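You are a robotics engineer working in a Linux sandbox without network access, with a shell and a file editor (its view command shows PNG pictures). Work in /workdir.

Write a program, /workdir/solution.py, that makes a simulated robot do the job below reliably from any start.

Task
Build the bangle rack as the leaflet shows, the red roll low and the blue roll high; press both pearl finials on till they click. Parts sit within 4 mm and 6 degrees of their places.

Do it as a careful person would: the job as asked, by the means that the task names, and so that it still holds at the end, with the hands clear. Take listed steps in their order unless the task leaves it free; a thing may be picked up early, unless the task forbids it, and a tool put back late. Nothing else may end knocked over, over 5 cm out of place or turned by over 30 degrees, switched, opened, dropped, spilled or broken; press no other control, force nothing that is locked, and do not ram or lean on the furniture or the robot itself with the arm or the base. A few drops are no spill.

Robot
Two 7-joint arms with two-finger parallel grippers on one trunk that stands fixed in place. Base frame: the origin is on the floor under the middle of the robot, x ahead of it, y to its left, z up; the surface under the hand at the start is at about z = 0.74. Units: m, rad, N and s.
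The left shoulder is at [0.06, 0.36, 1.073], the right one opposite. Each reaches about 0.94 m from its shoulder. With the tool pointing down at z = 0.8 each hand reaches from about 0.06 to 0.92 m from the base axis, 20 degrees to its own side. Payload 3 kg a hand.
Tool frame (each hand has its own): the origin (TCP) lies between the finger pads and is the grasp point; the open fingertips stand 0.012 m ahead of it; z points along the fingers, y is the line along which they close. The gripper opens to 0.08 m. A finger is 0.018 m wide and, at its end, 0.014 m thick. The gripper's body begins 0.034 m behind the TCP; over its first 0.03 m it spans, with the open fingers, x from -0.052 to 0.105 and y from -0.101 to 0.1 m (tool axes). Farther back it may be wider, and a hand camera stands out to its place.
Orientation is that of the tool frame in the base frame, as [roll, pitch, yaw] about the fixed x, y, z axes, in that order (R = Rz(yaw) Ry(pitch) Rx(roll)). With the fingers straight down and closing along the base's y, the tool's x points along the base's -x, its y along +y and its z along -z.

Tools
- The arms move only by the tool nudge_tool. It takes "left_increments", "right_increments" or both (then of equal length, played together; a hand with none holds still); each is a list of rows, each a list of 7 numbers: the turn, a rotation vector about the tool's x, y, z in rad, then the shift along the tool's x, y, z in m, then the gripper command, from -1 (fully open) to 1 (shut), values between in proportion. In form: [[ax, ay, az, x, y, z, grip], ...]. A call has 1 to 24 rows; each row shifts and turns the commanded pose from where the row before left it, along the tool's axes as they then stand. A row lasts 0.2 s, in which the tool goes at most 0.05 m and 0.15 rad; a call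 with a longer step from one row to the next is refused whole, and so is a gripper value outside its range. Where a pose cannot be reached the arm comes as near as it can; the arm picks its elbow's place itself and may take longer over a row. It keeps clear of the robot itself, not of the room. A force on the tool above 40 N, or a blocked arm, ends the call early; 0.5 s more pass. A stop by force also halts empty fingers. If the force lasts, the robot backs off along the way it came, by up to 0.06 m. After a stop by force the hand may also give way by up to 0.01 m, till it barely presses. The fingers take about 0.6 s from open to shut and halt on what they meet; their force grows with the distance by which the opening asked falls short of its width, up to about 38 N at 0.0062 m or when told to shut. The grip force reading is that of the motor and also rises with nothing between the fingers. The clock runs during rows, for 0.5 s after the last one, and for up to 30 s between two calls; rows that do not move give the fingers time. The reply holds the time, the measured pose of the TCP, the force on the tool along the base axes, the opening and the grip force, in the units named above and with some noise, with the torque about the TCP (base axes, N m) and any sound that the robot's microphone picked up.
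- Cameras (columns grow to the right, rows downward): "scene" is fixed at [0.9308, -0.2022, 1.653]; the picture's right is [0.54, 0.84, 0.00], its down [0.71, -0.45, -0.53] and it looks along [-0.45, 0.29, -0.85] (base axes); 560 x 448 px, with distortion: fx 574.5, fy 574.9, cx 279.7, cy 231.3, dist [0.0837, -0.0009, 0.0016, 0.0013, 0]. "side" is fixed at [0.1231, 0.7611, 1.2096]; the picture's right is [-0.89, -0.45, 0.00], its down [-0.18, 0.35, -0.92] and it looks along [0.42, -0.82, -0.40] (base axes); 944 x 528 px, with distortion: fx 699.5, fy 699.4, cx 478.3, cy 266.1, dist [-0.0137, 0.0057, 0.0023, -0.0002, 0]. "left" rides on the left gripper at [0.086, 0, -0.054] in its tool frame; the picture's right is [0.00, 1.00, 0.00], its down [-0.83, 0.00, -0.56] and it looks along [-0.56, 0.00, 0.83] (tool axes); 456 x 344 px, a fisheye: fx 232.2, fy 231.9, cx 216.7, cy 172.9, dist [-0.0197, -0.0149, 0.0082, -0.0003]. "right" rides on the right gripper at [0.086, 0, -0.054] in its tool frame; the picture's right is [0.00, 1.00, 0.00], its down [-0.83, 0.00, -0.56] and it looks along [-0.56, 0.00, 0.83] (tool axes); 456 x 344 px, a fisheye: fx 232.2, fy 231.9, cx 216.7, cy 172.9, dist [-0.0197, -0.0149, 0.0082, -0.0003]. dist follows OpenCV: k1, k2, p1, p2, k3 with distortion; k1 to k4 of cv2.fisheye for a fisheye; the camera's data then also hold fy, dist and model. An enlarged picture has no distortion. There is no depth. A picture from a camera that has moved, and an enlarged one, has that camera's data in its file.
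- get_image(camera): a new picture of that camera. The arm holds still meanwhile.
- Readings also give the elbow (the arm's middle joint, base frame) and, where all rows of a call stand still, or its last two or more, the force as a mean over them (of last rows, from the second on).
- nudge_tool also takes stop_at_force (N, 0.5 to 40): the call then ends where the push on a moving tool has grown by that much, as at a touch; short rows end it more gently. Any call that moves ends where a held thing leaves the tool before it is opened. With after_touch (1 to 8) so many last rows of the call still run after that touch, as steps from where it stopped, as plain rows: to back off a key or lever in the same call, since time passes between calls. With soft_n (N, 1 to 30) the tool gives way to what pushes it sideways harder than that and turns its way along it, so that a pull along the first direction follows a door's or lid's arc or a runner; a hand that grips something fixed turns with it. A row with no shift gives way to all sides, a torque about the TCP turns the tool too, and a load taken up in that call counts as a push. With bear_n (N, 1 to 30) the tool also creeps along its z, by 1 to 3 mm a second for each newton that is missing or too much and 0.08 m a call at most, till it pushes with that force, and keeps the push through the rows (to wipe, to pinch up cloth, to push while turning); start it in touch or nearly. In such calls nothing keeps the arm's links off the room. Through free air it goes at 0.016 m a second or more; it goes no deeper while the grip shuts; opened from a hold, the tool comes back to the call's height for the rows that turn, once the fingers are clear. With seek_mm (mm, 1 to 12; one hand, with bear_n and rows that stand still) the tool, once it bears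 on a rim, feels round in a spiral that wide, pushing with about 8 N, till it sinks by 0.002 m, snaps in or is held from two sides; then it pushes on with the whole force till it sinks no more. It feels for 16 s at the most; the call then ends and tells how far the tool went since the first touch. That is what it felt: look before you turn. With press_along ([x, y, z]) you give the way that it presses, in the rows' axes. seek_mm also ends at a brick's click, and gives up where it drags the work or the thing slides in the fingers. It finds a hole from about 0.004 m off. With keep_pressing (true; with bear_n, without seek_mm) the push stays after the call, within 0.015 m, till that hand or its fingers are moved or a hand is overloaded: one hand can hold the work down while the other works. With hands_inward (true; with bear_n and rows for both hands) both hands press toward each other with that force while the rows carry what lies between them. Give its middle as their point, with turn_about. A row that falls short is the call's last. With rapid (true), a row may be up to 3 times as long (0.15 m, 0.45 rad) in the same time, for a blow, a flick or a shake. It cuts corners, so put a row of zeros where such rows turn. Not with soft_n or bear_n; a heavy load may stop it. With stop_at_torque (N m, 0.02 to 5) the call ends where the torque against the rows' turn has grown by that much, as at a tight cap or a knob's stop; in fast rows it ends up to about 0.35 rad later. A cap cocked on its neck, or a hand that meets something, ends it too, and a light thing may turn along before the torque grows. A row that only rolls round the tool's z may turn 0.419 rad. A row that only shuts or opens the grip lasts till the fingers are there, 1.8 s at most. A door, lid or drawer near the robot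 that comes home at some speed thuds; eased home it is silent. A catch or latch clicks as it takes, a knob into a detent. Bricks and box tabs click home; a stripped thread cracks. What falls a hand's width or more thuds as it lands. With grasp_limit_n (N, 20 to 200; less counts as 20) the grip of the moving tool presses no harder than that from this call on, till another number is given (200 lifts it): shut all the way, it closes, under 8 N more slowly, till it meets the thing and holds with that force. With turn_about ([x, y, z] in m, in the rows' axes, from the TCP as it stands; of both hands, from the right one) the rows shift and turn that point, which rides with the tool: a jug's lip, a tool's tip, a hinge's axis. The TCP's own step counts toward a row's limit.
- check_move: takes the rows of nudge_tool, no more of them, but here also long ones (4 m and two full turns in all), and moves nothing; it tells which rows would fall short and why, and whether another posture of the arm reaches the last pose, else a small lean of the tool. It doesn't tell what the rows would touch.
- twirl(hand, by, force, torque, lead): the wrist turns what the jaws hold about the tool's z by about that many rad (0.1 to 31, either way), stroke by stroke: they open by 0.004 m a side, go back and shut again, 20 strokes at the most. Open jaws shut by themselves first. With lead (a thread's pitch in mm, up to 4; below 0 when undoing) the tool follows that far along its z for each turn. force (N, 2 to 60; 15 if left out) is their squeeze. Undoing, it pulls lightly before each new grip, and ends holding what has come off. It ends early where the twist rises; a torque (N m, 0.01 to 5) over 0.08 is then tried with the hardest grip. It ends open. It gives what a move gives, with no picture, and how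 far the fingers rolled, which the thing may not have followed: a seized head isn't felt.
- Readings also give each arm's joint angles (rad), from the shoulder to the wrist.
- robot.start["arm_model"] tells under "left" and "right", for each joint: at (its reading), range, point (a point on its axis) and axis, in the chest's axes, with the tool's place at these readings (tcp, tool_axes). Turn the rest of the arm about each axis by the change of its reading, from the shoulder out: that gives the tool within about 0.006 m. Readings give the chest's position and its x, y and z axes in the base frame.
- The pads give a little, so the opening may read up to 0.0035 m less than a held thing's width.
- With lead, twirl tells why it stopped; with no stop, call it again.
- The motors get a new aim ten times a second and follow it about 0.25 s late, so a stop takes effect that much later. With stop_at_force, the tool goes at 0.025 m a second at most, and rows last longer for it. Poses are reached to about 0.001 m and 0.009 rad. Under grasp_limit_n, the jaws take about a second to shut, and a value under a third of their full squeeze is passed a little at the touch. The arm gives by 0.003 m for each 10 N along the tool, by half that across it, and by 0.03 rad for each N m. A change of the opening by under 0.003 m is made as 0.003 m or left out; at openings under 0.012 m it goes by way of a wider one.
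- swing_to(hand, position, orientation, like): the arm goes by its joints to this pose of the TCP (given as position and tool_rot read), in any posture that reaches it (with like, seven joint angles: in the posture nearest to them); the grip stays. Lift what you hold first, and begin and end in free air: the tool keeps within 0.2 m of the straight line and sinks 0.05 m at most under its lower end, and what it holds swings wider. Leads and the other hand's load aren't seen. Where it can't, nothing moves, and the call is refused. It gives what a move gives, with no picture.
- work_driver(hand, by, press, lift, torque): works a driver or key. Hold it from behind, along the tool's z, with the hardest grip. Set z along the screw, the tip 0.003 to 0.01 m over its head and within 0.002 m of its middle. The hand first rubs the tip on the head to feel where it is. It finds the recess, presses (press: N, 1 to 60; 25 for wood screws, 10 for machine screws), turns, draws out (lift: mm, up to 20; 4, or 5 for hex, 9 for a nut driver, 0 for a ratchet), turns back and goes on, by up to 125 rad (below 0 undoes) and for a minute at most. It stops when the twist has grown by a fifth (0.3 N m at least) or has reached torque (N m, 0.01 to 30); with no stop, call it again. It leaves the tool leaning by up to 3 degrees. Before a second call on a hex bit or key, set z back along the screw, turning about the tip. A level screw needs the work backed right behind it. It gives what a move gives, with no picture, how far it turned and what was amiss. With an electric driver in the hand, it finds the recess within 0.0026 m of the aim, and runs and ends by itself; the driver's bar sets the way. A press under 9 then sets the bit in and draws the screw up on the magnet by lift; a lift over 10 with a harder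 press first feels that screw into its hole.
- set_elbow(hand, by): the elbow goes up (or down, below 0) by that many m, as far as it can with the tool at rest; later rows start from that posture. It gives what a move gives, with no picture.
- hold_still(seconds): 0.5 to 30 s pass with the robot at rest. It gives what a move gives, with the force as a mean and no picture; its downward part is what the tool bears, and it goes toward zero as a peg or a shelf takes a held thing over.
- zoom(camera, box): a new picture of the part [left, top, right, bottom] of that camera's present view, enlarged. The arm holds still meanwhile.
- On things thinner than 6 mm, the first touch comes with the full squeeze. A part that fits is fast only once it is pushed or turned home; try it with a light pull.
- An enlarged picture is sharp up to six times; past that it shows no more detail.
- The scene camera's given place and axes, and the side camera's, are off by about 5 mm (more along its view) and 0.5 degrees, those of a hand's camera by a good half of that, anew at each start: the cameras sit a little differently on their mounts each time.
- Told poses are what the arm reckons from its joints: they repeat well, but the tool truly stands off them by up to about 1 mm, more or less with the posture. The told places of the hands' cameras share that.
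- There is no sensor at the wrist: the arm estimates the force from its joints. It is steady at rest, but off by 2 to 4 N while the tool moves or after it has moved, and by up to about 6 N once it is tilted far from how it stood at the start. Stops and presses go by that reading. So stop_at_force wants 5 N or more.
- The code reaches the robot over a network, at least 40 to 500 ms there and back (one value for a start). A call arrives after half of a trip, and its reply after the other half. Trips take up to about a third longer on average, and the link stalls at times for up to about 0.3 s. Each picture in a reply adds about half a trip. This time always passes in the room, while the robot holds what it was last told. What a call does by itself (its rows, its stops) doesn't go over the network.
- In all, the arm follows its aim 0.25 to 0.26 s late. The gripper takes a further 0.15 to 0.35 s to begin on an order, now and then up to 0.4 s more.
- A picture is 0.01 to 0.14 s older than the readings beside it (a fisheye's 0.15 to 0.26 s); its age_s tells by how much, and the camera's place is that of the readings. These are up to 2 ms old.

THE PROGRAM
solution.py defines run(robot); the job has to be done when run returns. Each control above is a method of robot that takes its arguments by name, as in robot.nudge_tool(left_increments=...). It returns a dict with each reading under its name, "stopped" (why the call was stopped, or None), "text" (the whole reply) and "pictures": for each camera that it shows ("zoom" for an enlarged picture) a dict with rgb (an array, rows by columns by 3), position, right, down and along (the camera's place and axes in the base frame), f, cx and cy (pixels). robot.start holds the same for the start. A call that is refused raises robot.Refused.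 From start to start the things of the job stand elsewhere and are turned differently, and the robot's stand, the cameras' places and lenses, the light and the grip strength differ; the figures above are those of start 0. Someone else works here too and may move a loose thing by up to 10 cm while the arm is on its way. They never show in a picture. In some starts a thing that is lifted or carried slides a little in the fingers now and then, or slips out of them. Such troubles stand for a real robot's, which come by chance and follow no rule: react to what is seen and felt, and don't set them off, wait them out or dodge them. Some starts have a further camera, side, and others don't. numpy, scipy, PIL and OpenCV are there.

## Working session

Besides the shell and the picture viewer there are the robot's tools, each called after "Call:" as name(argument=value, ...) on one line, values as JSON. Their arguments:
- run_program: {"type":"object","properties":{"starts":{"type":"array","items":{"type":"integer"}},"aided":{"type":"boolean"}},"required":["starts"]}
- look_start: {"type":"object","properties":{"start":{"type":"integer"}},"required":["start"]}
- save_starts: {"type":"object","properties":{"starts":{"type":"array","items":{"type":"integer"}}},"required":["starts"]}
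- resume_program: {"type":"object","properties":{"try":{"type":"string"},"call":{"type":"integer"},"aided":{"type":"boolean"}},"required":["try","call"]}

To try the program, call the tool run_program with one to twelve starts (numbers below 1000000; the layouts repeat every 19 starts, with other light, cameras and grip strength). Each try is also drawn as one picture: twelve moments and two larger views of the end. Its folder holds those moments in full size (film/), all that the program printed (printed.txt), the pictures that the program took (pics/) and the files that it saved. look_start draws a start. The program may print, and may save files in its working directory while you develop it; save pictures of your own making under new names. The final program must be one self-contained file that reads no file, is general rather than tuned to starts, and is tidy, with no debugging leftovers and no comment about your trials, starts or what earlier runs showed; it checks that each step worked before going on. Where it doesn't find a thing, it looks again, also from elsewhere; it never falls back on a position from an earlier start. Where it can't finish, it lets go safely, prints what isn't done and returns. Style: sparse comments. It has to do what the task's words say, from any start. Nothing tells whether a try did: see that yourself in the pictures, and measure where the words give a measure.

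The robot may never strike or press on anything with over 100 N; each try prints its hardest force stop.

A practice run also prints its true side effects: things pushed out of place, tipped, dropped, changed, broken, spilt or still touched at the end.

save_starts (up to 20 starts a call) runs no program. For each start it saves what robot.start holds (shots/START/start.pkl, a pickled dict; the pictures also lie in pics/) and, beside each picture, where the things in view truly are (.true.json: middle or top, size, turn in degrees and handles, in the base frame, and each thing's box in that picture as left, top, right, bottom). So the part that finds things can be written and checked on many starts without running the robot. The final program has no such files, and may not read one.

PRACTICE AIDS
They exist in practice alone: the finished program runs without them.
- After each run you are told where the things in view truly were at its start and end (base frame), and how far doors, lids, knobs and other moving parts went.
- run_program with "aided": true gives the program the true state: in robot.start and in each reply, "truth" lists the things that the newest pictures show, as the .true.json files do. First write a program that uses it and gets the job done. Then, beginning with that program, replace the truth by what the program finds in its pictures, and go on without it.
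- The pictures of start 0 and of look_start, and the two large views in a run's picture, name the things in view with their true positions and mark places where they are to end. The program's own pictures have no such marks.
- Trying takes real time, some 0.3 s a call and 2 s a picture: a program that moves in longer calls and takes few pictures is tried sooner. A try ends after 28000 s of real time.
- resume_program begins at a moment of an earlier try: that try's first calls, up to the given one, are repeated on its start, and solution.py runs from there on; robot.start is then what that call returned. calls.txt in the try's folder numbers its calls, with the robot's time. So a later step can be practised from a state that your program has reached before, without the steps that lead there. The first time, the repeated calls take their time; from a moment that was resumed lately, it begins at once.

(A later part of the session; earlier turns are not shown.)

```bash
cd /workdir/dev; sed -n 300,365p s5_job.py; cat s4_parts.py
```

```text
                return arm.look(part.middle + (part.points - part.middle) * 1.1, 44)
        return None

    def study(self, part, earlier=()):
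        """Close looks from several sides, till two agree; tells whether the part is there."""
        if isinstance(part, Finial):
            return self.study_finial(part)
        views, rays = list(earlier), []
        while len(rays) < 4:
            view, before = self.close_look(part, rays), part.pose
            if view is None:
                break
            views.append(view)
            if not self.make_out(part, views[-2:], [before], 0.5):
                return False
            if len(rays) > 1 and part.off([before]) < 8 * MM:
                break
        return bool(rays)

    def study_finial(self, part):
        """Finds its middle and the way its hole faces; from above, only a standing one is plain and round."""
        sightings, rays, blockers = [], [], self.obstacles(part)
        part.hunch = np.zeros(3)
        while len(rays) < 5:
            view = self.close_look(part, rays)
            if view is None:
                break
            middle = find_ball(view, part.middle, 16 * MM if len(sightings) < 2 else 7 * MM, blockers)
            if middle is None:
                if len(rays) > 2 * len(sightings):
                    return False
                continue
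            sightings.append((view, middle))
            p, miss = meeting(sightings)
            if miss > 3 * MM:
                return False
            part.lay(p)
            if len(sightings) < 2:
                continue
            hole, plainness = find_hole(sightings, blockers)
            part.hunch = hole * (plainness > 0.12)
            if plainness > 0.33:
                part.lay(p, hole)
            from_above = any(unit(view.place - p)[2] > 0.95 for view, _ in sightings)
            if plainness > 1 or plainness < 0.12 and from_above or len(sightings) > 3 and not 0.25 < plainness < 0.6:
                break
        if len(sightings) < 2 or any(f.pose is not None and part.off([f.pose]) < 12 * MM for f in self.finials if f is not part):
            return False
        return part.middle[2] - surface_at(part.middle) > 4 * MM and blockers.distance(part.middle[None])[0] < 14 * MM

    def locate(self, part):
        if part.pose is None or not self.study(part):
            self.search(part)

    # handling

    def confirm(self, arm, part):
        """A last look before the grasp. It is passed over where it has failed once at a place that closer looks upheld."""
        before, middle = part.pose, part.middle
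        view = arm.look(middle + (part.points - middle) * 1.1, 60)
        if part.follow(view, self.obstacles(part), 4 * MM) and part.off([before]) < 5 * MM:
            return
        part.pose = before
        if norm(part.missed_at - middle) > 4 * MM:
            part.missed_at = middle
            raise Trouble('the %s is not seen where it lay' % part.name)


# ---------------------------------------------------------------- the parts

YAWS = np.arange(24) * PI / 12
HOLDERS = [placed(0.04, 0.15 * s, 0, yaw) for s in (1, -1) for yaw in (0, PI)]
SLOTS = [placed(0, SLOT_Y * s, SEAT, yaw) for s in (1, -1) for yaw in (0, PI)]
TABLE_SPOTS = [(x, s * y) for s in (1, -1) for x, y in ((-0.03, 0.38), (0.08, 0.38))]


class Part:
    """goals: its poses in the rack; entry: how far it sinks in there; slack: how far off it may sit;
    pinch: the opening asked to hold it; play: how much wider than it the jaws open to let go."""
    view_elevations, view_distance, most_tilt, pinch = [(0.9, 1.1)], 0.27, 0.8, 0.0
    twins, shifts, edge_weight = [np.eye(4)], [], 0
    loose_sigma = [0.01, 0.01, 0.01, 0.15, 0.1, 0.1]

    def __init__(self, name):
        self.name = name
        self.pose, self.last = None, np.zeros(3)
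        self.done = False
        self.failed_grasps, self.rests = [], []
        self.missed_at = np.full(3, np.inf)

    @property
    def boxes(self):
        return Boxes() if self.pose is None else self.shape.boxes.at(self.pose)

    @property
    def points(self):
        return apply(self.pose, self.shape.points)

    @property
    def middle(self):
        return self.points.mean(0)

    def lose(self):
        if self.pose is not None:
            self.last = self.middle
        self.pose, self.done = None, False

    def width_in(self, hands):
        return np.full(np.shape(hands)[:-2], self.thickness)

    def held_by(self, arm):
        return arm.width > max(self.thickness / 2, self.pinch + MM)

    def prepared(self, view):
        return view

    def view_cost(self, ray):
        return abs(ray @ self.pose[:3, 0]) ** 2

    def fit(self, views, guess, sigma, reach, blockers):
        return fit_part(views, self.shape, guess, sigma, reach, blockers, self.shape.points.mean(0))

    def follow(self, view, blockers, reach):
        """Corrects the pose from a picture; tells whether the part is about where it was thought to be."""
        fit = self.fit([self.prepared(view)], self.pose, self.sigma, reach, blockers)
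        self.share = fit.share
        if fit.share < 0.55 or fit.count < 20:
            return False
        self.pose = fit.pose
        return True

    def make_out(self, views, guesses, blockers, clutter, alike, least):
        """Fits the guesses and, if they fit poorly, whatever shows the part's colour."""
        def merit(fit):
            return fit.count * (fit.share - 0.3) * np.exp(-2 * norm(fit.pose[:3, 3] - self.last)) * (1 if fit in expected else 0.9)

        prepared = [self.prepared(view) for view in views]
        expected = [self.fit(prepared, T, self.sigma, 6 * MM, blockers) for T in guesses]
        fits = expected + [self.fit(prepared, T @ pose((x, 0, 0)), self.sigma, 6 * MM, blockers) for T in guesses for x in self.shifts]
        if max([fit.share for fit in fits if fit.count > 20], default=0) < 0.8:
            evidence = [Evidence(view, self.colour, clutter, alike) for view in views]
            found = hunt(self.shape, self.twins, self.edge_weight, evidence)
            fits += [self.fit(prepared, T, self.loose_sigma, 4 * MM, blockers) for T in found]
        fits = [fit for fit in fits if fit.count > 20 and fit.share > least]
        if fits:
            self.pose, self.share = max(fits, key=merit).pose, max(fits, key=merit).share
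        return bool(fits)

    def in_hand(self, view, tool, blockers):
        """Corrects the pose of the held part, which may have slid or swung in the fingers."""
        view, pinch = self.prepared(view), tool @ pose((0, 0, 0.6 * TIP))

        def fits_from(swings, sigma):
            for slid, swing in product(self.slides, swings):
                guess = raised(self.pose, -slid)
                fit = fit_group([view], [(self.shape, guess)], pinch, sigma, 3 * MM, blockers, (0, 0, 0, *swing, 0))
                fit.pose = fit.motion @ guess
                yield fit.share - 2 * norm(fit.pose[:3, 3] - self.pose[:3, 3]) - 0.2 * norm(fit.x[3:]), fit

        fits = list(fits_from([(0, 0)], self.hand_sigma))
        if max(fit.share for _, fit in fits) < 0.85:
            fits += fits_from(self.swings, self.swing_sigma)
        fit = max(fits, key=lambda f: f[0])[1]
        self.share = fit.share
        if fit.share > 0.5:
            self.pose = fit.pose
        return fit.share > 0.5

    def off(self, goals):
        """How far the part's far points are from the nearest of these poses."""
        return min(norm(apply(T, self.shape.points) - self.points, axis=1).max() for T in goals)


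class Plate(Part):
    """It is taken by its faces or, where it has fallen flat, across its edges."""
    most_tilt = 1.6
    swings = list(product((0, 0.14, -0.14, 0.28, -0.28), (0, 0.12, -0.12)))
    swing_sigma = [0.006, 0.0015, 0.012, 0.12, 0.15, 0.04]

    def width_in(self, hands):
        return np.where(np.abs(hands[..., :3, 1] @ self.pose[:3, 1]) > 0.7, self.thickness, self.breadth)

    def view_cost(self, ray):
        return 1 - (ray @ self.pose[:3, 1]) ** 2

    def edge_holds(self, middle, closing, leans):
        """(cost, hand) in the part's frame, from either face and to several depths."""
        holds = []
        for face, way, lean, (cost, depth) in product((1, -1), (1, -1), leans, ((1.0, -0.7), (0.5, 2), (0, 6))):
            up, across = np.array([0, face, 0]), way * np.array(closing)
            height = TIP * np.cos(lean) + 9 * MM * abs(np.sin(lean)) - self.thickness / 2 - depth * MM
            holds.append((cost + 2, frame([np.cross(across, up), across, up], middle) @ hand_pose((0, 0, height), 0, (0, lean))))
        return holds

    def grasps(self):
        costs, hands = [np.array(column) for column in zip(*self.holds())]
        openings = self.width_in(self.pose @ hands) + self.play
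        return [(cost, self.pose @ hand, opening) for cost, hand, opening in zip(costs, hands, openings)
                if tilt_of(self.pose @ hand) < 0.85 and gripper(opening).clearance(hand, self.shape.boxes) > 0.5 * MM]

    def flat_rests(self):
        """Flat on the table, turned so that it can be stood up."""
        lays = [pose(r=(0, PI / 2, 0)) @ placed(0, 0, 0, face * PI / 2) @ pose(-self.shape.points.mean(0)) for face in (1, -1)]
        return [(5, placed(x, y, TABLE + self.thickness / 2, yaw * np.sign(y)) @ T)
                for x, y in TABLE_SPOTS for yaw in YAWS[:9:2] for T in lays]


class End(Plate):
    shape, colour, thickness, breadth, play = END, 'wood', 8 * MM, 50 * MM, 22 * MM
    entry, slack, sunk = TAB, 6 * MM, 8 * MM
    sigma = [0.005, 0.003, 0.002, 0.03, 0.02, 0.02]
    hand_sigma = [0.004, 0.001, 0.012, 0.005, 0.04, 0.005]
    slides = np.arange(0, 36, 7) * MM
    twins = [pose(r=(0, turn, 0)) @ pose(r=(0, 0, flip)) for turn in YAWS[::3] for flip in (0, PI)]
    edge_weight = 1.3

    def __init__(self, name, side):
        super().__init__(name)
        self.side = side
        self.goals = [placed(0, SLOT_Y * side, SEAT)]
        self.homes = [T for T in HOLDERS if T[1, 3] * side > 0]
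        self.last = self.homes[0][:3, 3]

    def holds(self):
        holds = [(cost, hand_pose((x, 0, z), 0, (0, lean)))
                 for cost, x, z, lean in ((0, 0.027, 0.1035, -0.2), (0.8, 0.024, 0.111, 0), (1.3, 0.012, 0.111, 0))]
        if self.pose[2, 2] < 0.97:
            spots = np.array([(27, 103), (52, 112), (-10, 85), (-42, 62), (-42, 35), (52, 75), (52, 35), (0, 15)]) * MM
            holds += [(2, hand_pose((x, 0, z), yaw, (0, lean))) for x, z in spots for yaw in (0, PI) for lean in YAWS]
            for middle in ((0.045, 0, 0.1255), (0, 0, 0.0075)):
                holds += self.edge_holds(middle, (1, 0, 0), (-0.3, 0, 0.25, 0.5, 0.7))
        return holds

    def resting_places(self, on_rack):
        return [(0, T) for T in HOLDERS + SLOTS] + self.flat_rests()


class Rail(Plate):
    shape, colour, thickness, breadth, play = RAIL, 'pink', 4 * MM, 28 * MM, 16 * MM
    entry, slack, sunk = 2 * RAIL_NOTCH, 4 * MM, 8 * MM
    sigma = [0.005, 0.003, 0.002, 0.04, 0.01, 0.02]
    hand_sigma = [0.001, 0.001, 0.01, 0.005, 0.04, 0.005]
    slides = np.arange(0, 22, 7) * MM
    twins, shifts = [np.eye(4), pose(r=(PI, 0, 0))], np.array([-24, -12, 12, 24]) * MM
    goals = [placed(0, 0, SEAT + RAIL_FLOOR - RAIL_NOTCH, yaw) for yaw in (-PI / 2, PI / 2)]
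    homes = [placed(-0.11, 0, 0, yaw) for yaw in (-PI / 2, PI / 2)]

    def holds(self):
        holds = [(30 * z + 60 * max(0, z - 0.022) + 20 * abs(x - 0.012) + 3 * abs(lean),
                  hand_pose((0, 0, z), yaw) @ pose((x, 0, 0), (0, lean, 0)))
                 for z in (0.016, 0.019, 0.022, 0.028, 0.035) for x in (0.012, 0, -0.012, 0.035, -0.035, -0.055)
                 for yaw in (0, PI) for lean in (0, 0.3, -0.3)]
        if self.pose[2, 2] < 0.97:
            holds += [(cost + 1.5, pose((0, 0, 0.028), (PI, 0, 0)) @ hand) for cost, hand in holds]
            for x in (0, 0.025, -0.025, 0.05, -0.05):
                holds += [(cost + 20 * abs(x), hand) for cost, hand in self.edge_holds((x, 0, 0.014), (0, 0, 1), (-0.25, 0, 0.4))]
        return holds

    def resting_places(self, on_rack):
        """In its holder or, to get at its faces, leaning in the notches of the blue roll."""
        x, floor = ROLL_NOTCH['blue']
        leaning = [(2, pose((x - 2.3 * MM * way, y, SEAT + floor + MM), (0, 0.35 * way, 0)) @ placed(0, 0, 0, yaw))
                   for way in (1, -1) for y in (0.012, -0.012) for yaw in (-PI / 2, PI / 2)]
        return [(0, T) for T in self.homes] + (leaning if on_rack else []) + self.flat_rests()


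class BangleRoll(Part):
    shape, thickness, play = ROLL, 2 * ROLL_R, 10 * MM
    entry, slack, sunk = 22 * MM, 4.5 * MM, 6 * MM
    sigma = [0.01, 0.01, 0.004, 1e-6, 0.08, 0.1]
    loose_sigma = [0.01, 0.01, 0.01, 1e-6, 0.1, 0.1]
    hand_sigma = [0.005, 0.001, 0.004, 1e-6, 0.06, 0.01]
    swing_sigma = [0.008, 0.001, 0.006, 1e-6, 0.2, 0.02]
    slides = [0, 7 * MM]
    swings = [(0, pitch) for pitch in (0.1, -0.1, 0.22, -0.22, 0.35, -0.35)]
    spins = [pose(r=(0, 0, yaw)) @ pose(r=(spin, 0, 0)) for yaw in (0, PI) for spin in np.radians(np.arange(-80, 81, 5))]
    homes = []

    def __init__(self, colour):
        super().__init__(colour + ' roll')
        self.colour = colour
        x, floor = ROLL_NOTCH[colour]
        self.goals = [placed(x, 0, SEAT + floor + AXLE_R, PI / 2) @ spin for spin in self.spins]

    def prepared(self, view):
        return flattened(view, self.colour)

    def off(self, goals):
        tips = np.array([[AXLE_HALF, 0, 0], [-AXLE_HALF, 0, 0]])
        return min(norm(apply(T, tips[::way]) - apply(self.pose, tips), axis=1).max() for T in goals for way in (1, -1))

    def grasps(self):
        along = self.pose[:3, 0]
        across = unit(np.cross([0, 0, 1], along))
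        self.pose = frame([along, across, np.cross(along, across)], self.pose[:3, 3])
        return [(25 * abs(x) + abs(lean) + 80 * back + 30 * (0.05 - opening),
                 self.pose @ hand_pose((x, 0, 0), yaw, (lean, 0)) @ pose((0, 0, MM - back)), opening)
                for x in np.arange(-0.048, 0.049, 0.012) for yaw in (0, PI) for lean in np.arange(-0.6, 0.61, 0.2)
                for back in (0, 0.004, 0.008) for opening in (0.05, 0.038)]

    def resting_places(self, on_rack):
        places = ((0.02, 0.235, 0.017), (-0.02, 0.195, ROLL_R), (0, 0.33, TABLE + ROLL_R), (0, 0.41, TABLE + ROLL_R))
        return [(0, placed(x, s * y, z) @ spin) for s in (1, -1) for x, y, z in places for spin in self.spins[::2]]


class Finial(Part):
    """It stands on its flat, or lies still with its hole at one of a few tilts."""
    shape, thickness, play = PEARL, 2 * PEARL_R, 12 * MM
    entry, slack, sunk = 8 * MM, 5 * MM, 4 * MM
    view_elevations, view_distance = [(1.5, 1.3, 1.1), (0.8, 0.62, 1.0)], 0.22
    steady_tilts = np.radians([0, 78, 120, 143, 180])
    pinch = 14 * MM  # jaws told to shut would shoot a slipping ball away

    def __init__(self):
        super().__init__('finial')
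        self.goals = []
        self.hunch = np.zeros(3)

    @property
    def tilt(self):
        return np.arccos(np.clip(self.pose[2, 2], -1, 1))

    def lay(self, middle, hole=(0, 0, -1)):
        """The hole is darkest toward its top, so it seems to face a little higher than it does."""
        tilt = self.steady_tilts[np.abs(self.steady_tilts + 0.1 - np.arccos(-hole[2])).argmin()]
        self.pose = placed(*middle, np.arctan2(hole[1], hole[0])) @ pose(r=(0, -tilt, 0))

    def view_cost(self, ray):
        return 2.5 * ray @ self.hunch

    def follow(self, view, blockers, reach):
        middle = find_ball(view, self.middle, reach + 4 * MM, blockers)
        if middle is None:
            return False
        eye = view.place
        shift = eye + (middle - eye) * (self.middle[2] - eye[2]) / (middle[2] - eye[2]) - self.middle
        self.pose = pose(shift) @ self.pose
        return norm(shift) < 3 * MM

    def in_hand(self, view, tool, blockers):
        about, sigma = frame(tool[:3, :3].T, self.middle), [0.003, 0.0004, 0.004, 1e-6, 1e-6, 1e-6]
        fits = [fit_group([view], [(PEARL, self.pose)], about, sigma, 1.5 * MM, blockers, (0, 0, z * MM, 0, 0, 0))
                for z in (0, 2.5, -2.5, 5, -5, 7.5)]
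        fit = max(fits, key=lambda f: f.share - 20 * norm(f.x[:3]))
        self.share = fit.share
        if fit.share > 0.5:
            self.pose = fit.motion @ self.pose
        return fit.share > 0.5

    def off(self, goals):
        return min([norm(T[:3, 3] - self.middle) for T in goals], default=np.inf)

    def grasps(self):
        if self.tilt > 0.3:
            way = np.arctan2(-self.pose[1, 2], -self.pose[0, 2]) if self.tilt < 3.1 else YAWS
            return (self.grasps_at(np.append(way, way + PI), np.radians([0, -12, 12, -23, 23, 33, 42]), 0.5)
                    + [(cost + 1, T, w) for cost, T, w in self.grasps_at(YAWS, (0, 0.25, -0.25), 2)])
        return self.grasps_at(YAWS, (0, 0.17, -0.17, 0.35, -0.35), 2)

    def grasps_at(self, yaws, leans, lean_cost):
        height, out = min(self.middle[2] - surface_at(self.middle), PEARL_R), []
        for lean in leans:
            depth = min(TIP - (height - 1.3 * MM - 8 * MM * abs(np.sin(lean))) / np.cos(lean), 9 * MM)
            out += [(lean_cost * abs(lean) + 150 * abs(x) + 40 * (0.034 - opening),
                     hand_pose(self.middle, yaw, (0, lean)) @ pose((x, 0, -d)), opening)
                    for d in {depth, 8.5 * MM if self.tilt > 0.3 else depth}
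                    for yaw in yaws for x in (0, 0.003, -0.003) for opening in (0.034, 0.025)]
        return out

    def resting_places(self, on_rack):
        """Near enough to upright to drop on its flat or, where there is room to turn it further, at a steady tilt."""
        table = [(x, s * y) for s in (1, -1) for x, y in ((-0.03, 0.35), (0.05, 0.39))]
        board = [(x, s * y) for s in (1, -1) for x, y in ((-0.06, 0.19), (-0.095, 0.225), (0.02, 0.235))]
        upright = [(4 * tilt ** 2, tilt) for tilt in np.radians([0, 11, 21] if self.tilt > 0.3 else [0])]
        steady = [(3 + 2 * tilt, tilt) for tilt in self.steady_tilts[1:] if tilt < self.tilt + 0.3]
        return [(cost, placed(x, y, surface_at((x, y)) + min(PEARL_R, PEARL_FLAT + 4.2 * MM * tilt), yaw)
                 @ pose(r=(0, -tilt, 0)))
                for spots, tilts, yaws in ((table + board, upright, YAWS[::2]), (table, steady, (PI / 2, -PI / 2)))
                for x, y in spots for cost, tilt in tilts for yaw in yaws]
```

```bash
cd /workdir/dev; cat s3_arm.py; cat dbg.py dbg2.py drop.py t22.py
```

```text
# ---------------------------------------------------------------- arms

class Chain:
    """An arm's joints, for choosing postures."""

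    def __init__(self, model, chest):
        self.rest = np.array(model['at'])
        self.low, self.high = np.array(model['range']).T + [[0.12], [-0.12]]
        self.points = apply(chest, model['point'])
        self.axes = unit(np.array(model['axis']) @ chest[:3, :3].T)
        self.tool = chest @ frame(model['tool_axes'], model['tcp'])

    def forward(self, q):
        turns = Rotation.from_rotvec(self.axes * (q - self.rest)[:, None]).as_matrix()
        T, step, points, axes = np.eye(4), np.eye(4), [], []
        for R, p, a in zip(turns, self.points, self.axes):
            points.append(T[:3, :3] @ p + T[:3, 3])
            axes.append(T[:3, :3] @ a)
            step[:3, :3], step[:3, 3] = R, p - R @ p
            T = T @ step
        return T @ self.tool, np.array(points), np.array(axes)

    def spine(self, q):
        """Points along the arm, from its foot to the fingers."""
        tool, joints, _ = self.forward(q)
        corners = [joints[1] - (0, 0, 0.3), *joints[[1, 3, 5, 6]], tool[:3, 3]]
        return np.concatenate([np.linspace(a, b, 6) for a, b in zip(corners, corners[1:])])

    def solve(self, T, swivels=(0.0, 0.35, -0.35)):
        """Joint angles with the elbow up, or None."""
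        out = T[:3, 3] - 0.15 * T[:3, 2] - self.points[0]
        if norm(out) > 0.85:
            return None
        free, middle = [0, 1, 3, 4, 5, 6], (self.low[6] + self.high[6]) / 2
        for swivel in swivels:
            q = np.array([np.arctan2(out[1], out[0]) * self.axes[0, 2], 0.2, swivel, 2.0, 0, 0.9, 0])
            now, _, axes = self.forward(q)
            q[6] = turn_of(T[:3, :3] @ now[:3, :3].T) @ axes[6]
            for _ in range(30):
                now, points, axes = self.forward(q)
                miss = np.concatenate([T[:3, 3] - now[:3, 3], 0.3 * turn_of(T[:3, :3] @ now[:3, :3].T)])
                if norm(miss) < 0.5 * MM:
                    break
                J = np.concatenate([np.cross(axes, now[:3, 3] - points), 0.3 * axes], 1)[free].T
                step = J.T @ np.linalg.solve(J @ J.T + 2e-4 * np.eye(6), miss)
                q[free] += step / max(1, np.abs(step).max() / 0.5)
                q[6] = wrap(q[6] - middle) + middle
            if norm(miss) < 0.5 * MM and (q > self.low).all() and (q < self.high).all() and q[3] > 0.65 and abs(q[4]) < 1.6:
                return q
        return None


class Rig:
    """The link to the robot, with its newest readings."""

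    def __init__(self, robot):
        self.robot = robot
        self.state = dict(robot.start)
        self.scene = Eye('scene', robot.start['pictures']['scene'])
        self.arms = [Arm(self, 'left', 1), Arm(self, 'right', -1)]
        self.settled = False
        self.sounds = []

    def call(self, control, **arguments):
        try:
            reply = getattr(self.robot, control)(**arguments)
        except self.robot.Refused as refusal:
            raise Trouble('%s was refused: %s' % (control, refusal))
        if 'left_position' in reply:
            self.state.update(reply)
        self.sounds += [line for line in reply['text'].splitlines() if line.startswith('heard')]
        return reply

    def settle(self, seconds=0.5):
        self.call('hold_still', seconds=seconds)
        self.settled = True
        for arm in self.arms:
            arm.correct_aim()

    def picture(self, eye, box=None):
        if not self.settled:
            self.settle()
        if box is None:
            picture = self.call('get_image', camera=eye.name)['pictures'][eye.name]
        else:
            picture = self.call('zoom', camera=eye.name, box=[int(v) for v in box])['pictures']['zoom']
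        hands, told = Boxes(), None
        for arm in self.arms:
            if arm.eye is eye:
                told = arm.told @ arm.camera_in_tool
            hands += gripper(arm.width, camera=arm.eye is not eye).at(arm.tool)
        return View(eye, picture, hands, told)

    def close_up(self, eye, camera, points, least):
        """An enlarged picture that holds the points; camera is the eye's present pose."""
        q = lens(eye.first, apply(inv(camera), np.reshape(points, (-1, 3))))
        size = np.array(eye.first['rgb'].shape[1::-1])
        middle = np.clip((q.min(0) + q.max(0)) / 2, least / 2, size - least / 2)
        half = np.maximum((q.max(0) - q.min(0)) / 2 + 3, least / 2)
        return self.picture(eye, [*np.maximum(middle - half, 0), *np.minimum(middle + half, size)])


class Arm:
    def __init__(self, rig, name, side):
        self.rig, self.name, self.side = rig, name, side
        self.eye = Eye(name, rig.state['pictures'][name])
        self.aim, self.doubt, self.in_air = None, None, False
        self.lose_aim()
        self.camera_in_tool = inv(self.told) @ told_pose(self.eye.first)
        self.chain = Chain(rig.state['arm_model'][name], frame(rig.state['chest axes'], rig.state['chest position']))
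        self.rest = hand_pose((0.42, 0.38 * side, BOARD_HEIGHT + 0.33))
        self.spine_at_rest = self.chain.spine(self.chain.solve(self.rest))
        self.squeeze = -1.0
        self.parked = False

    def read(self, what):
        return self.rig.state[self.name + '_' + what]

    @property
    def told(self):
        T = np.eye(4)
        T[:3, :3], T[:3, 3] = Rotation.from_euler('xyz', self.read('tool_rot')).as_matrix(), self.read('position')
        return T

    @property
    def tool(self):
        return inv(self.eye.board) @ self.told

    @property
    def goal(self):
        return inv(self.eye.board) @ self.aim

    @property
    def width(self):
        return self.read('width')

    @property
    def force(self):
        return np.array(self.read('contact_force'))

    def sight(self):
        """How an error of the whole commanded path shows at the tool."""
        H = np.eye(6)
        H[:3, 3:] = np.cross(np.eye(3), self.aim[:3, 3]).T
        return H

    def lose_aim(self):
        self.aim = self.told
        back = inv(self.sight())
        self.doubt = back @ np.diag([1.5 * MM] * 3 + [0.006] * 3) ** 2 @ back.T
        self.in_air = False

    def correct_aim(self):
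        """The robot does not tell its commanded pose, so it is filtered from the readings at rest."""
        if not self.in_air or self.astray():
            return
        self.in_air = False
        H = self.sight()
        off = np.concatenate([self.told[:3, 3] - self.aim[:3, 3], turn_of(self.told @ inv(self.aim))])
        gain = self.doubt @ H.T @ inv(H @ self.doubt @ H.T + np.diag([0.5 * MM] * 3 + [0.004] * 3) ** 2)
        self.aim = pose6(gain @ off) @ self.aim
        self.doubt = self.doubt - gain @ H @ self.doubt + np.diag([0.05 * MM] * 3 + [1e-4] * 3) ** 2

    def camera_at(self, T):
        return T @ self.camera_in_tool @ self.eye.mount

    def viewpoint(self, target, yaw, elevation, distance, aside=0.0):
        """The hand's pose from which its camera looks along yaw and down at the target."""
        ray = np.array([np.cos(yaw) * np.cos(elevation), np.sin(yaw) * np.cos(elevation), -np.sin(elevation)])
        T = hand_pose((0, 0, 0), yaw + aside, (0, max(elevation - 1.05, 0) + min(elevation - 0.7, 0)))
        return pose(target - distance * ray - self.camera_at(T)[:3, 3]) @ T

    def look(self, points=None, least=60):
        if points is None:
            return self.rig.picture(self.eye)
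        return self.rig.close_up(self.eye, self.camera_at(self.tool), points, least)

    def coordinates(self, T):
        """Place, yaw and lean of a pose, with the yaw counted within the wrist's range."""
        M = T @ inv(DOWN)
        q = Rotation.from_matrix(M[:3, :3]).as_quat()
        yaw = 2 * np.arctan2(q[2], q[3])
        lean = turn_of(placed(0, 0, 0, -yaw) @ M)[:2]
        middle = self.easy_yaw(T[:3, 3])
        return np.array([*T[:3, 3], middle + wrap(yaw - middle), *lean])

    def easy_yaw(self, p):
        out = p - apply(inv(self.eye.board), self.chain.points[0])
        return np.arctan2(out[1], out[0]) - 0.8 * self.side

    def twist(self, T):
        return abs(self.coordinates(T)[3] - self.easy_yaw(T[:3, 3]))

    def path(self, start, targets, step, turn):
        poses = []
        a = self.coordinates(start)
        for target in targets:
            b = self.coordinates(target)
            n = int(max(1, np.ceil(norm(b[:3] - a[:3]) / step), np.ceil(norm(b[3:] - a[3:]) / turn)))
            poses += [hand_pose(c[:3], c[3], c[4:]) for c in np.linspace(a, b, n + 1)[1:]]
            a = b
        return poses

    def rows(self, poses):
        steps = [inv(a) @ b for a, b in zip([self.goal] + poses, poses)]
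        return [[float(v) for v in (*turn_of(s), *s[:3, 3], self.squeeze)] for s in steps]

    def posture(self, T):
        return self.chain.solve(self.eye.board @ T)

    def easy_way(self, targets):
        """Whether the wrist can follow these poses without the elbow having to swing out."""
        poses = self.path(self.goal, targets, 0.1, 0.2)
        if tilt_of(poses).max() < 0.3:
            return True
        joints = [self.posture(T) for T in poses]
        return all(q is not None and q[5] > 0.2 for q in joints) and np.abs(np.diff(joints, axis=0)).max(initial=0) < 0.7

    def swing(self, T):
        """By the joints to a pose high over the work, which also brings the elbow back up."""
        q, aim = self.posture(T), self.eye.board @ T
        if q is None:
            return self.go(T)
        self.rig.settled = self.parked = False
        try:
            reply = self.rig.call('swing_to', hand=self.name, position=aim[:3, 3].tolist(), like=q.tolist(),
                                  orientation=Rotation.from_matrix(aim[:3, :3]).as_euler('xyz').tolist())
        except Trouble:
            return self.go(T)
        self.lose_aim()
        if reply['stopped']:
            raise Trouble('the %s arm was stopped: %s' % (self.name, reply['stopped']))

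    def send(self, rows, **options):
        self.rig.settled = self.parked = False
        return self.rig.call('nudge_tool', **{self.name + '_increments': rows}, **options)

    def move(self, *targets, step=0.035, turn=0.14, **options):
        """Through the targets; gives the reason if the move was stopped."""
        poses = self.path(self.goal, targets, step, turn)
        for i in range(0, len(poses), 24):
            part = poses[i:i + 24]
            reply = self.send(self.rows(part), **options)
            self.in_air = False
            if reply['stopped']:
                self.stopped_on([self.aim] + [self.eye.board @ T for T in part], reply['stopped'])
                return reply['stopped']
            self.aim = self.eye.board @ part[-1]
        return None

    def stopped_on(self, poses, reason):
        line = poses[-1][:3, 3] - poses[0][:3, 3]
        straight = norm(turn_of(inv(poses[0]) @ poses[-1])) < 0.02 and norm(line) > MM
        if straight and "row's line" in reason:
            line = unit(line)
            self.aim = pose(line * (line @ (self.told[:3, 3] - self.aim[:3, 3]))) @ self.aim
            self.doubt[:3, :3] += np.outer(line, line) * MM ** 2
            if not self.astray():
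                return
        self.lose_aim()

    def astray(self):
        off = inv(self.aim) @ self.told
        return norm(off[:3, 3]) > 3 * MM or norm(turn_of(off)) > 0.025

    def go(self, *targets, **options):
        """A move through free air that has to arrive."""
        for _ in range(3):
            stop = self.move(*targets, **options)
            if stop:
                raise Trouble('the %s hand was stopped: %s' % (self.name, stop))
            self.in_air = True
            if self.astray():
                self.rig.settle()
            if not self.astray():
                return
            self.lose_aim()
            targets = targets[-1:]
        raise OutOfReach('the %s hand does not reach its aim' % self.name)

    def push(self, T, force):
        """Slowly toward a pose; tells whether a force stopped the hand."""
        return self.move(T, step=2.5 * MM, stop_at_force=force) is not None

    def touch(self, T, force):
        """As push, but since the force reading drifts, a stop counts only once a further push gains nothing."""
        for _ in range(4):
            before = self.told[:3, 3]
            if not self.push(T, force):
                return False
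            if norm(self.told[:3, 3] - before) < 1.5 * MM:
                break
        return True

    def jaws(self, width, **options):
        self.squeeze = float(np.clip(1 - width / 0.04, -1, 1))
        self.send([[0.0] * 6 + [self.squeeze]], **options)
        return self.width

    def seek(self, force, radius):
        """Presses down and feels round for the hole."""
        self.send([[0.0] * 6 + [self.squeeze]] * 2, bear_n=force, seek_mm=radius / MM,
                  press_along=(-self.tool[2, :3]).tolist())
        self.lose_aim()

    def rise(self, height=HIGH):
        height = max(height, HIGH + 0.06 * (tilt_of(self.goal) > 0.9))
        if self.goal[2, 3] < height - 5 * MM:
            self.go(raised(self.goal, height - self.goal[2, 3]))

    def swing_over(self, T, height=HIGH):
        self.rise(height)
        above = raised(T, max(0, max(height, HIGH + 0.06 * (tilt_of(T) > 0.9)) - T[2, 3]))
        self.swing(above)
        if above[2, 3] > T[2, 3]:
            self.go(T)

    def park(self):
        if not self.parked:
            self.rise()
            self.swing(inv(self.eye.board) @ self.rest)
            self.parked = True

    def calibrate(self):
        """Finds the camera's mount and the board's place from several sides of the plinth."""
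        views = []
        for x, y, z, yaw, lean in ((0, 0.06, 0.2, 0, 0), (0, -0.06, 0.2, 0, 0), (-0.03, 0, 0.21, -3.0, 0),
                                   (-0.03, 0, 0.2, -1.5, 0), (0, 0.1, 0.21, -1.5, -0.5)):
            self.go(hand_pose((x, y * self.side, z), yaw * self.side, (0, lean)))
            if not views:
                grid = np.arange(-0.05, 0.05, 0.002)
                score, shift = match_board(self.look(), grid, grid, np.radians([-3, 0, 3]))
                if score < 0.5:
                    raise Trouble('the plinth is not where the scene camera saw it')
                self.eye.board = self.eye.board @ shift
            views.append(self.look(PLINTH.points * [1.15, 1.1, 1]))
        self.fit_mount(views, 0.01, 9 * MM)
        self.jaws(0)
        spot = hand_pose((0, 0, PLINTH_TOP + TIP), -PI / 2 * self.side)
        self.go(raised(spot, 0.19), raised(spot, 0.03))
        if not self.touch(raised(spot, -0.025), 6):
            raise Trouble('the %s hand does not feel the plinth' % self.name)
        self.rig.settle()
        rise = pose((0, 0, self.tool[2, 3] - spot[2, 3] + 0.3 * MM * max(0.0, self.force[2])))
        self.go(raised(spot, 0.19))
        self.eye.board = self.eye.board @ rise
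        self.eye.mount = inv(self.camera_in_tool) @ inv(rise) @ self.camera_in_tool @ self.eye.mount
        return self.fit_mount(views, 0.02 * MM, 2 * MM)

    def fit_mount(self, views, height_doubt, reach):
        board = self.eye.board
        now = np.concatenate([np.zeros(6), self.eye.mount[:3, 3], turn_of(self.eye.mount)])
        terms = [(v, PLINTH, lambda x, C=inv(v.told) @ board: inv(pose6(x[6:])) @ C @ pose6(x[:6]), Boxes())
                 for v in views]
        fit = Fit(terms, [.01, .01, height_doubt, .0007, .0007, .03] + [.004] * 3 + [.007] * 3, reaches_from(reach), now)
        if fit.share < 0.6:
            raise Trouble('the %s camera does not make out the plinth' % self.name)
        self.eye.board, self.eye.mount = board @ pose6(fit.x[:6]), pose6(fit.x[6:])
        return fit


import pickle as _pickle, time as _time
LOG = []
def fmt(T):
    return '%s %s' % (np.round(T[:3, 3] * 1e3, 1), np.round(turn_of(T) * 1e3))
class Spy:
    def __init__(self, robot):
        self._r = robot; self.start = robot.start; self.Refused = robot.Refused; self.n = 0; self.truth = robot.start.get('truth')
    def __getattr__(self, name):
        def f(**k):
            self.n += 1
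            if self.n > 1500: raise RuntimeError('too many calls')
            r = getattr(self._r, name)(**k)
            if r.get('truth'): self.truth = r['truth']
            if name not in ('zoom', 'get_image', 'check_move'):
                known = ('t:', 'left_', 'right_', 'chest', 'stops so far', 'left joints allow', 'right joints allow')
                extra = [l for l in r['text'].split('\n') if not l.startswith(known)]
                if extra and not (len(extra) == 1 and 'as much as was asked' in extra[0]): note('   #%d' % self.n, name, [e.replace("the force on the tool changed by as much as was asked; the commanded pose now lies on the row's line, as far along as the tool got", 'TOUCH') for e in extra])
            return r
        return f
_picture = Rig.picture
def _logged(self, eye, box=None):
    v = _picture(self, eye, box)
    LOG.append(dict(n=getattr(self.robot, 'n', 0), cam=eye.name, picture=v.picture, told=v.told, board=eye.board.copy(), mount=eye.mount.copy(), hands=(v.hands.frames, v.hands.halves),
                    arms={a.name: (a.tool, a.width, a.camera_in_tool, a.eye.board.copy(), a.eye.mount.copy()) for a in self.arms}, truth=getattr(self.robot, 'truth', None)))
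    return v
Rig.picture = _logged
def save_log():
    _pickle.dump(LOG, open('log.pkl', 'wb'))
_out = []
def note(*a):
    _out.append(' '.join(str(x) for x in a))
def save_notes():
    open('notes.txt', 'w').write('\n'.join(_out) + '\n')
import traceback as _tb
_J = {}
def _truth_err(part):
    job = _J['job']; tr = job.rig.robot.truth
    if not tr or part.pose is None or 'P' not in _J: return ''
    key = {End: 'rack end', Rail: 'tie rail', BangleRoll: 'bangle roll', Finial: 'pearl finial'}[type(part)]
    c = apply(part.pose, {End: (0.005, 0, 0.0705), Rail: (0, 0, 0.014)}.get(type(part), (0, 0, 0)))
    ts = [(np.array(t['centre']) - _J['P'], t) for t in tr if t['name'] == key]
    if not ts: return 'est %s no truth' % np.round(c * 1e3, 1)
    p, t = min(ts, key=lambda x: norm(x[0] - c))
    return 'est %s err %s yaw %s tilt %s' % (np.round(c * 1e3, 1), np.round((c - p) * 1e3, 1), t['yaw'], t['tilt'])
def _wrap(cls, name, after):
    f = getattr(cls, name)
    def g(self, *a, **k):
        t0 = _time.process_time()
        r = f(self, *a, **k)
        s = after(self, r, *a)
        dt = _time.process_time() - t0
        if s is not None: note('#%d t%.0f %s %s%s' % (_J['job'].rig.robot.n, _J['job'].rig.state['t'], name, s, ' cpu%.1f' % dt if dt > 1.5 else ''))
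        return r
    setattr(cls, name, g)
def _p(part): return '%s L%d sh %.2f %s' % (part.name, len(LOG) - 1, getattr(part, 'share', -1), _truth_err(part)) if 'job' in _J else None
def _plan(p): return None if p is None else '%s c%.2f hand %s w%.3f to %s t%.0f' % (p.arm.name, p.cost, np.round(p.arm.coordinates(p.hand) * [1e3, 1e3, 1e3, 1, 1, 1], 1), p.opening, np.round(p.goal[:2, 3] * 1e3), np.degrees(np.arccos(p.goal[2, 2].clip(-1, 1))))
def _hold(job):
    a, part = job.held
    return '%s tool %s F %s w %.4f grip %s' % (_p(part), np.round(a.tool[:3, 3] * 1e3, 1), a.force, a.width, np.round(job.grip[:3, 3] * 1e3, 1))
_wrap(Job, 'spot', lambda s, r, part, *a: '%s %s' % (r, _p(part)))
_wrap(Job, 'study', lambda s, r, part, *a: None if isinstance(part, Finial) else '%s %s off %.1f' % (r, _p(part), part.off(part.goals) * 1e3))
_wrap(Job, 'study_finial', lambda s, r, part: '%s %s hole %s' % (r, _p(part), None if part.pose is None else np.round(np.degrees(part.tilt))))
_take = Job.take
def _take2(self, part, plan):
    note('#%d take %s %s' % (self.rig.robot.n, part.name, _plan(plan))); return _take(self, part, plan)
Job.take = _take2
_wrap(Job, 'clear_ahead', lambda s, r: '')
_wrap(Job, 'check_hold', lambda s, r: _hold(s))
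_wrap(Arm, 'touch', lambda s, r, *a: '%s tool %s F %s' % (r, np.round(s.tool[:3, 3] * 1e3, 1), s.force))
_wrap(Job, 'seen_goal', lambda s, r, goal: 'L%d sh %.2f shift %s' % (len(LOG) - 1, s.share, np.round((r[:3, 3] - goal[:3, 3]) * 1e3, 1)))
_wrap(Job, 'build', lambda s, r, part: '%s done %s' % (part.name, part.done))
_wrap(Job, 'mount', lambda s, r, part: 'done %s' % part.done)
_wrap(Job, 'in_the_way', lambda s, r, part: str([p.name for p in r]))
_wrap(Arm, 'easy_way', lambda s, r, *a: None if r else 'False held %s' % bool(_J['job'].held))
_wrap(Job, 'recover', lambda s, r: '')
_wrap(Job, 'inspect', lambda s, r: str([p.done for p in s.parts]))
_wrap(Job, 'confirm', lambda s, r, arm, part: _p(part))
_wrap(Job, 'press_on', lambda s, r, *a: '')
_wrap(Job, 'bring', lambda s, r, *a: fmt(r))
_wrap(Arm, 'push', lambda s, r, T, f: '%s tool %s F %s' % (r, np.round(s.tool[:3, 3] * 1e3, 1), s.force) if f > 10 else None)
_wrap(Arm, 'calibrate', lambda s, r: '%s sh %.2f board %s' % (s.name, r.share, fmt(pose(-_J.get('P', np.zeros(3))) @ s.eye.board)))
_wrap(Arm, 'seek', lambda s, r, *a: 'tool %s' % np.round(s.tool[:3, 3] * 1e3, 1))
_fh = find_hole
def find_hole(sg, b):
    r = _fh(sg, b); p, miss = meeting(sg)
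    note('      hole n%d tilt %.0f dark %.3f h %.1f miss %.1f' % (len(sg), np.degrees(np.arccos(-r[0][2])), r[1], (p[2] - surface_at(p)) * 1e3, miss * 1e3)); return r
_init = Job.__init__
def _init2(self, robot):
    _init(self, robot); _J['job'] = self
    for t in robot.truth or []:
        if t['name'] == 'rack plinth': _J['P'] = np.array(t['centre']) - [0, 0, 0.011]
Job.__init__ = _init2
_pic2 = Rig.picture
def _pic3(self, eye, box=None):
    v = _pic2(self, eye, box)
    job = _J['job']
    LOG[-1].update(parts=[(p.name, None if p.pose is None else p.pose.copy()) for p in job.parts], P=_J.get('P'), fixed=(job.obstacles(*job.parts).frames, job.obstacles(*job.parts).halves), leaflet=(job.leaflet.frames, job.leaflet.halves), done=[p.done for p in job.parts], held=job.held and job.parts.index(job.held[1]), grip=getattr(job, 'grip', None))
    note_elbow(self)
    return v
Rig.picture = _pic3
def note_elbow(rig):
    for a in rig.arms:
        e = a.read('elbow')
        if abs(e[1]) > 0.53: note('ELBOW', a.name, e, a.read('joint angles'))
_print = print
_said = []
def print(*a):
    note('>>', *a)
    if len(a) > 1 and isinstance(a[1], Exception) and not isinstance(a[1], Trouble): note(''.join(_tb.format_exception(a[1])))
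    _said.append(' '.join(str(x) for x in a))
_run = run
def run(robot):
    np.set_printoptions(suppress=True, linewidth=200)
    try: _run(Spy(robot))
    except Exception: note(_tb.format_exc()); _print(_tb.format_exc()[-500:])
    finally:
        save_notes(); save_log()
        _print(' | '.join(s[:70] for s in _said if not s.startswith('done'))[-400:])
_carry = Job.carry
def _carry2(self, arm, part, T, vias):
    if 'drops' not in _J:
        rng = np.random.default_rng(int(abs(self.rig.robot.start['left_position'][0] * 1e4 + self.rig.robot.start['right_position'][1] * 1e5)) + SEED)
        _J['drops'] = {int(rng.choice(g)): rng.uniform(0.15, 1.0) for g in GROUPS}
    k = self.parts.index(part)
    if k in _J['drops'] and abs(T[1, 3]) < 0.12 and abs(T[0, 3]) < 0.1:
        f = _J['drops'].pop(k)
        go = arm.go
        def partial(*targets, **o):
            poses = arm.path(arm.goal, targets, 0.025, 0.12)
            arm.go = go
            go(*poses[:max(1, int(round(len(poses) * f)))], **o)
            hold = arm.squeeze
            arm.jaws(arm.width + 0.005); self.rig.settle(); arm.jaws((1 - hold) * 0.04)
            raise Trouble('FORCED DROP %s f%.2f at %s' % (part.name, f, np.round(arm.tool[:3, 3] * 1e3)))
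        arm.go = partial
    return _carry(self, arm, part, T, vias)
Job.carry = _carry2
from lib import *
def job_from(run,s,i):
    L=load(run,s); l=L[i]
    job=Job(FakeRobot(s%19))
    for a in job.arms:
        tool,w,cit,board,mount=l['arms'][a.name]; a.eye.board=board; a.eye.mount=mount
        T=board@tool; job.rig.state[a.name+'_position']=T[:3,3]; job.rig.state[a.name+'_tool_rot']=Rotation.from_matrix(T[:3,:3]).as_euler('xyz'); job.rig.state[a.name+'_width']=w; a.lose_aim()
    for p,(n,T) in zip(job.parts,l['parts']): p.pose=T
    job.leaflet=Boxes(*l['leaflet']) if 'leaflet' in l else Boxes(l['fixed'][0][-2:],l['fixed'][1][-2:])
    for p,d in zip(job.parts,l.get('done',[])): p.done=d
    if l['held'] is not None: job.held=(job.arms[l['cam']=='right'],job.parts[l['held']]); job.grip=l['grip']
    return job,L
if __name__=='__main__':
    job,L=job_from('016',6,126)
    arm,part=job.held
    print(strain(arm,arm.tool),len(job.resting_places(part)),part.tilt, room_costs(np.array([arm.tool]),0.03,job.obstacles(part)))
    p=best_plan([arm], part, [(0.0, arm.tool, part.opening)], job.resting_places(part), job.obstacles(part)); print(p and fmt(p.goal))
```

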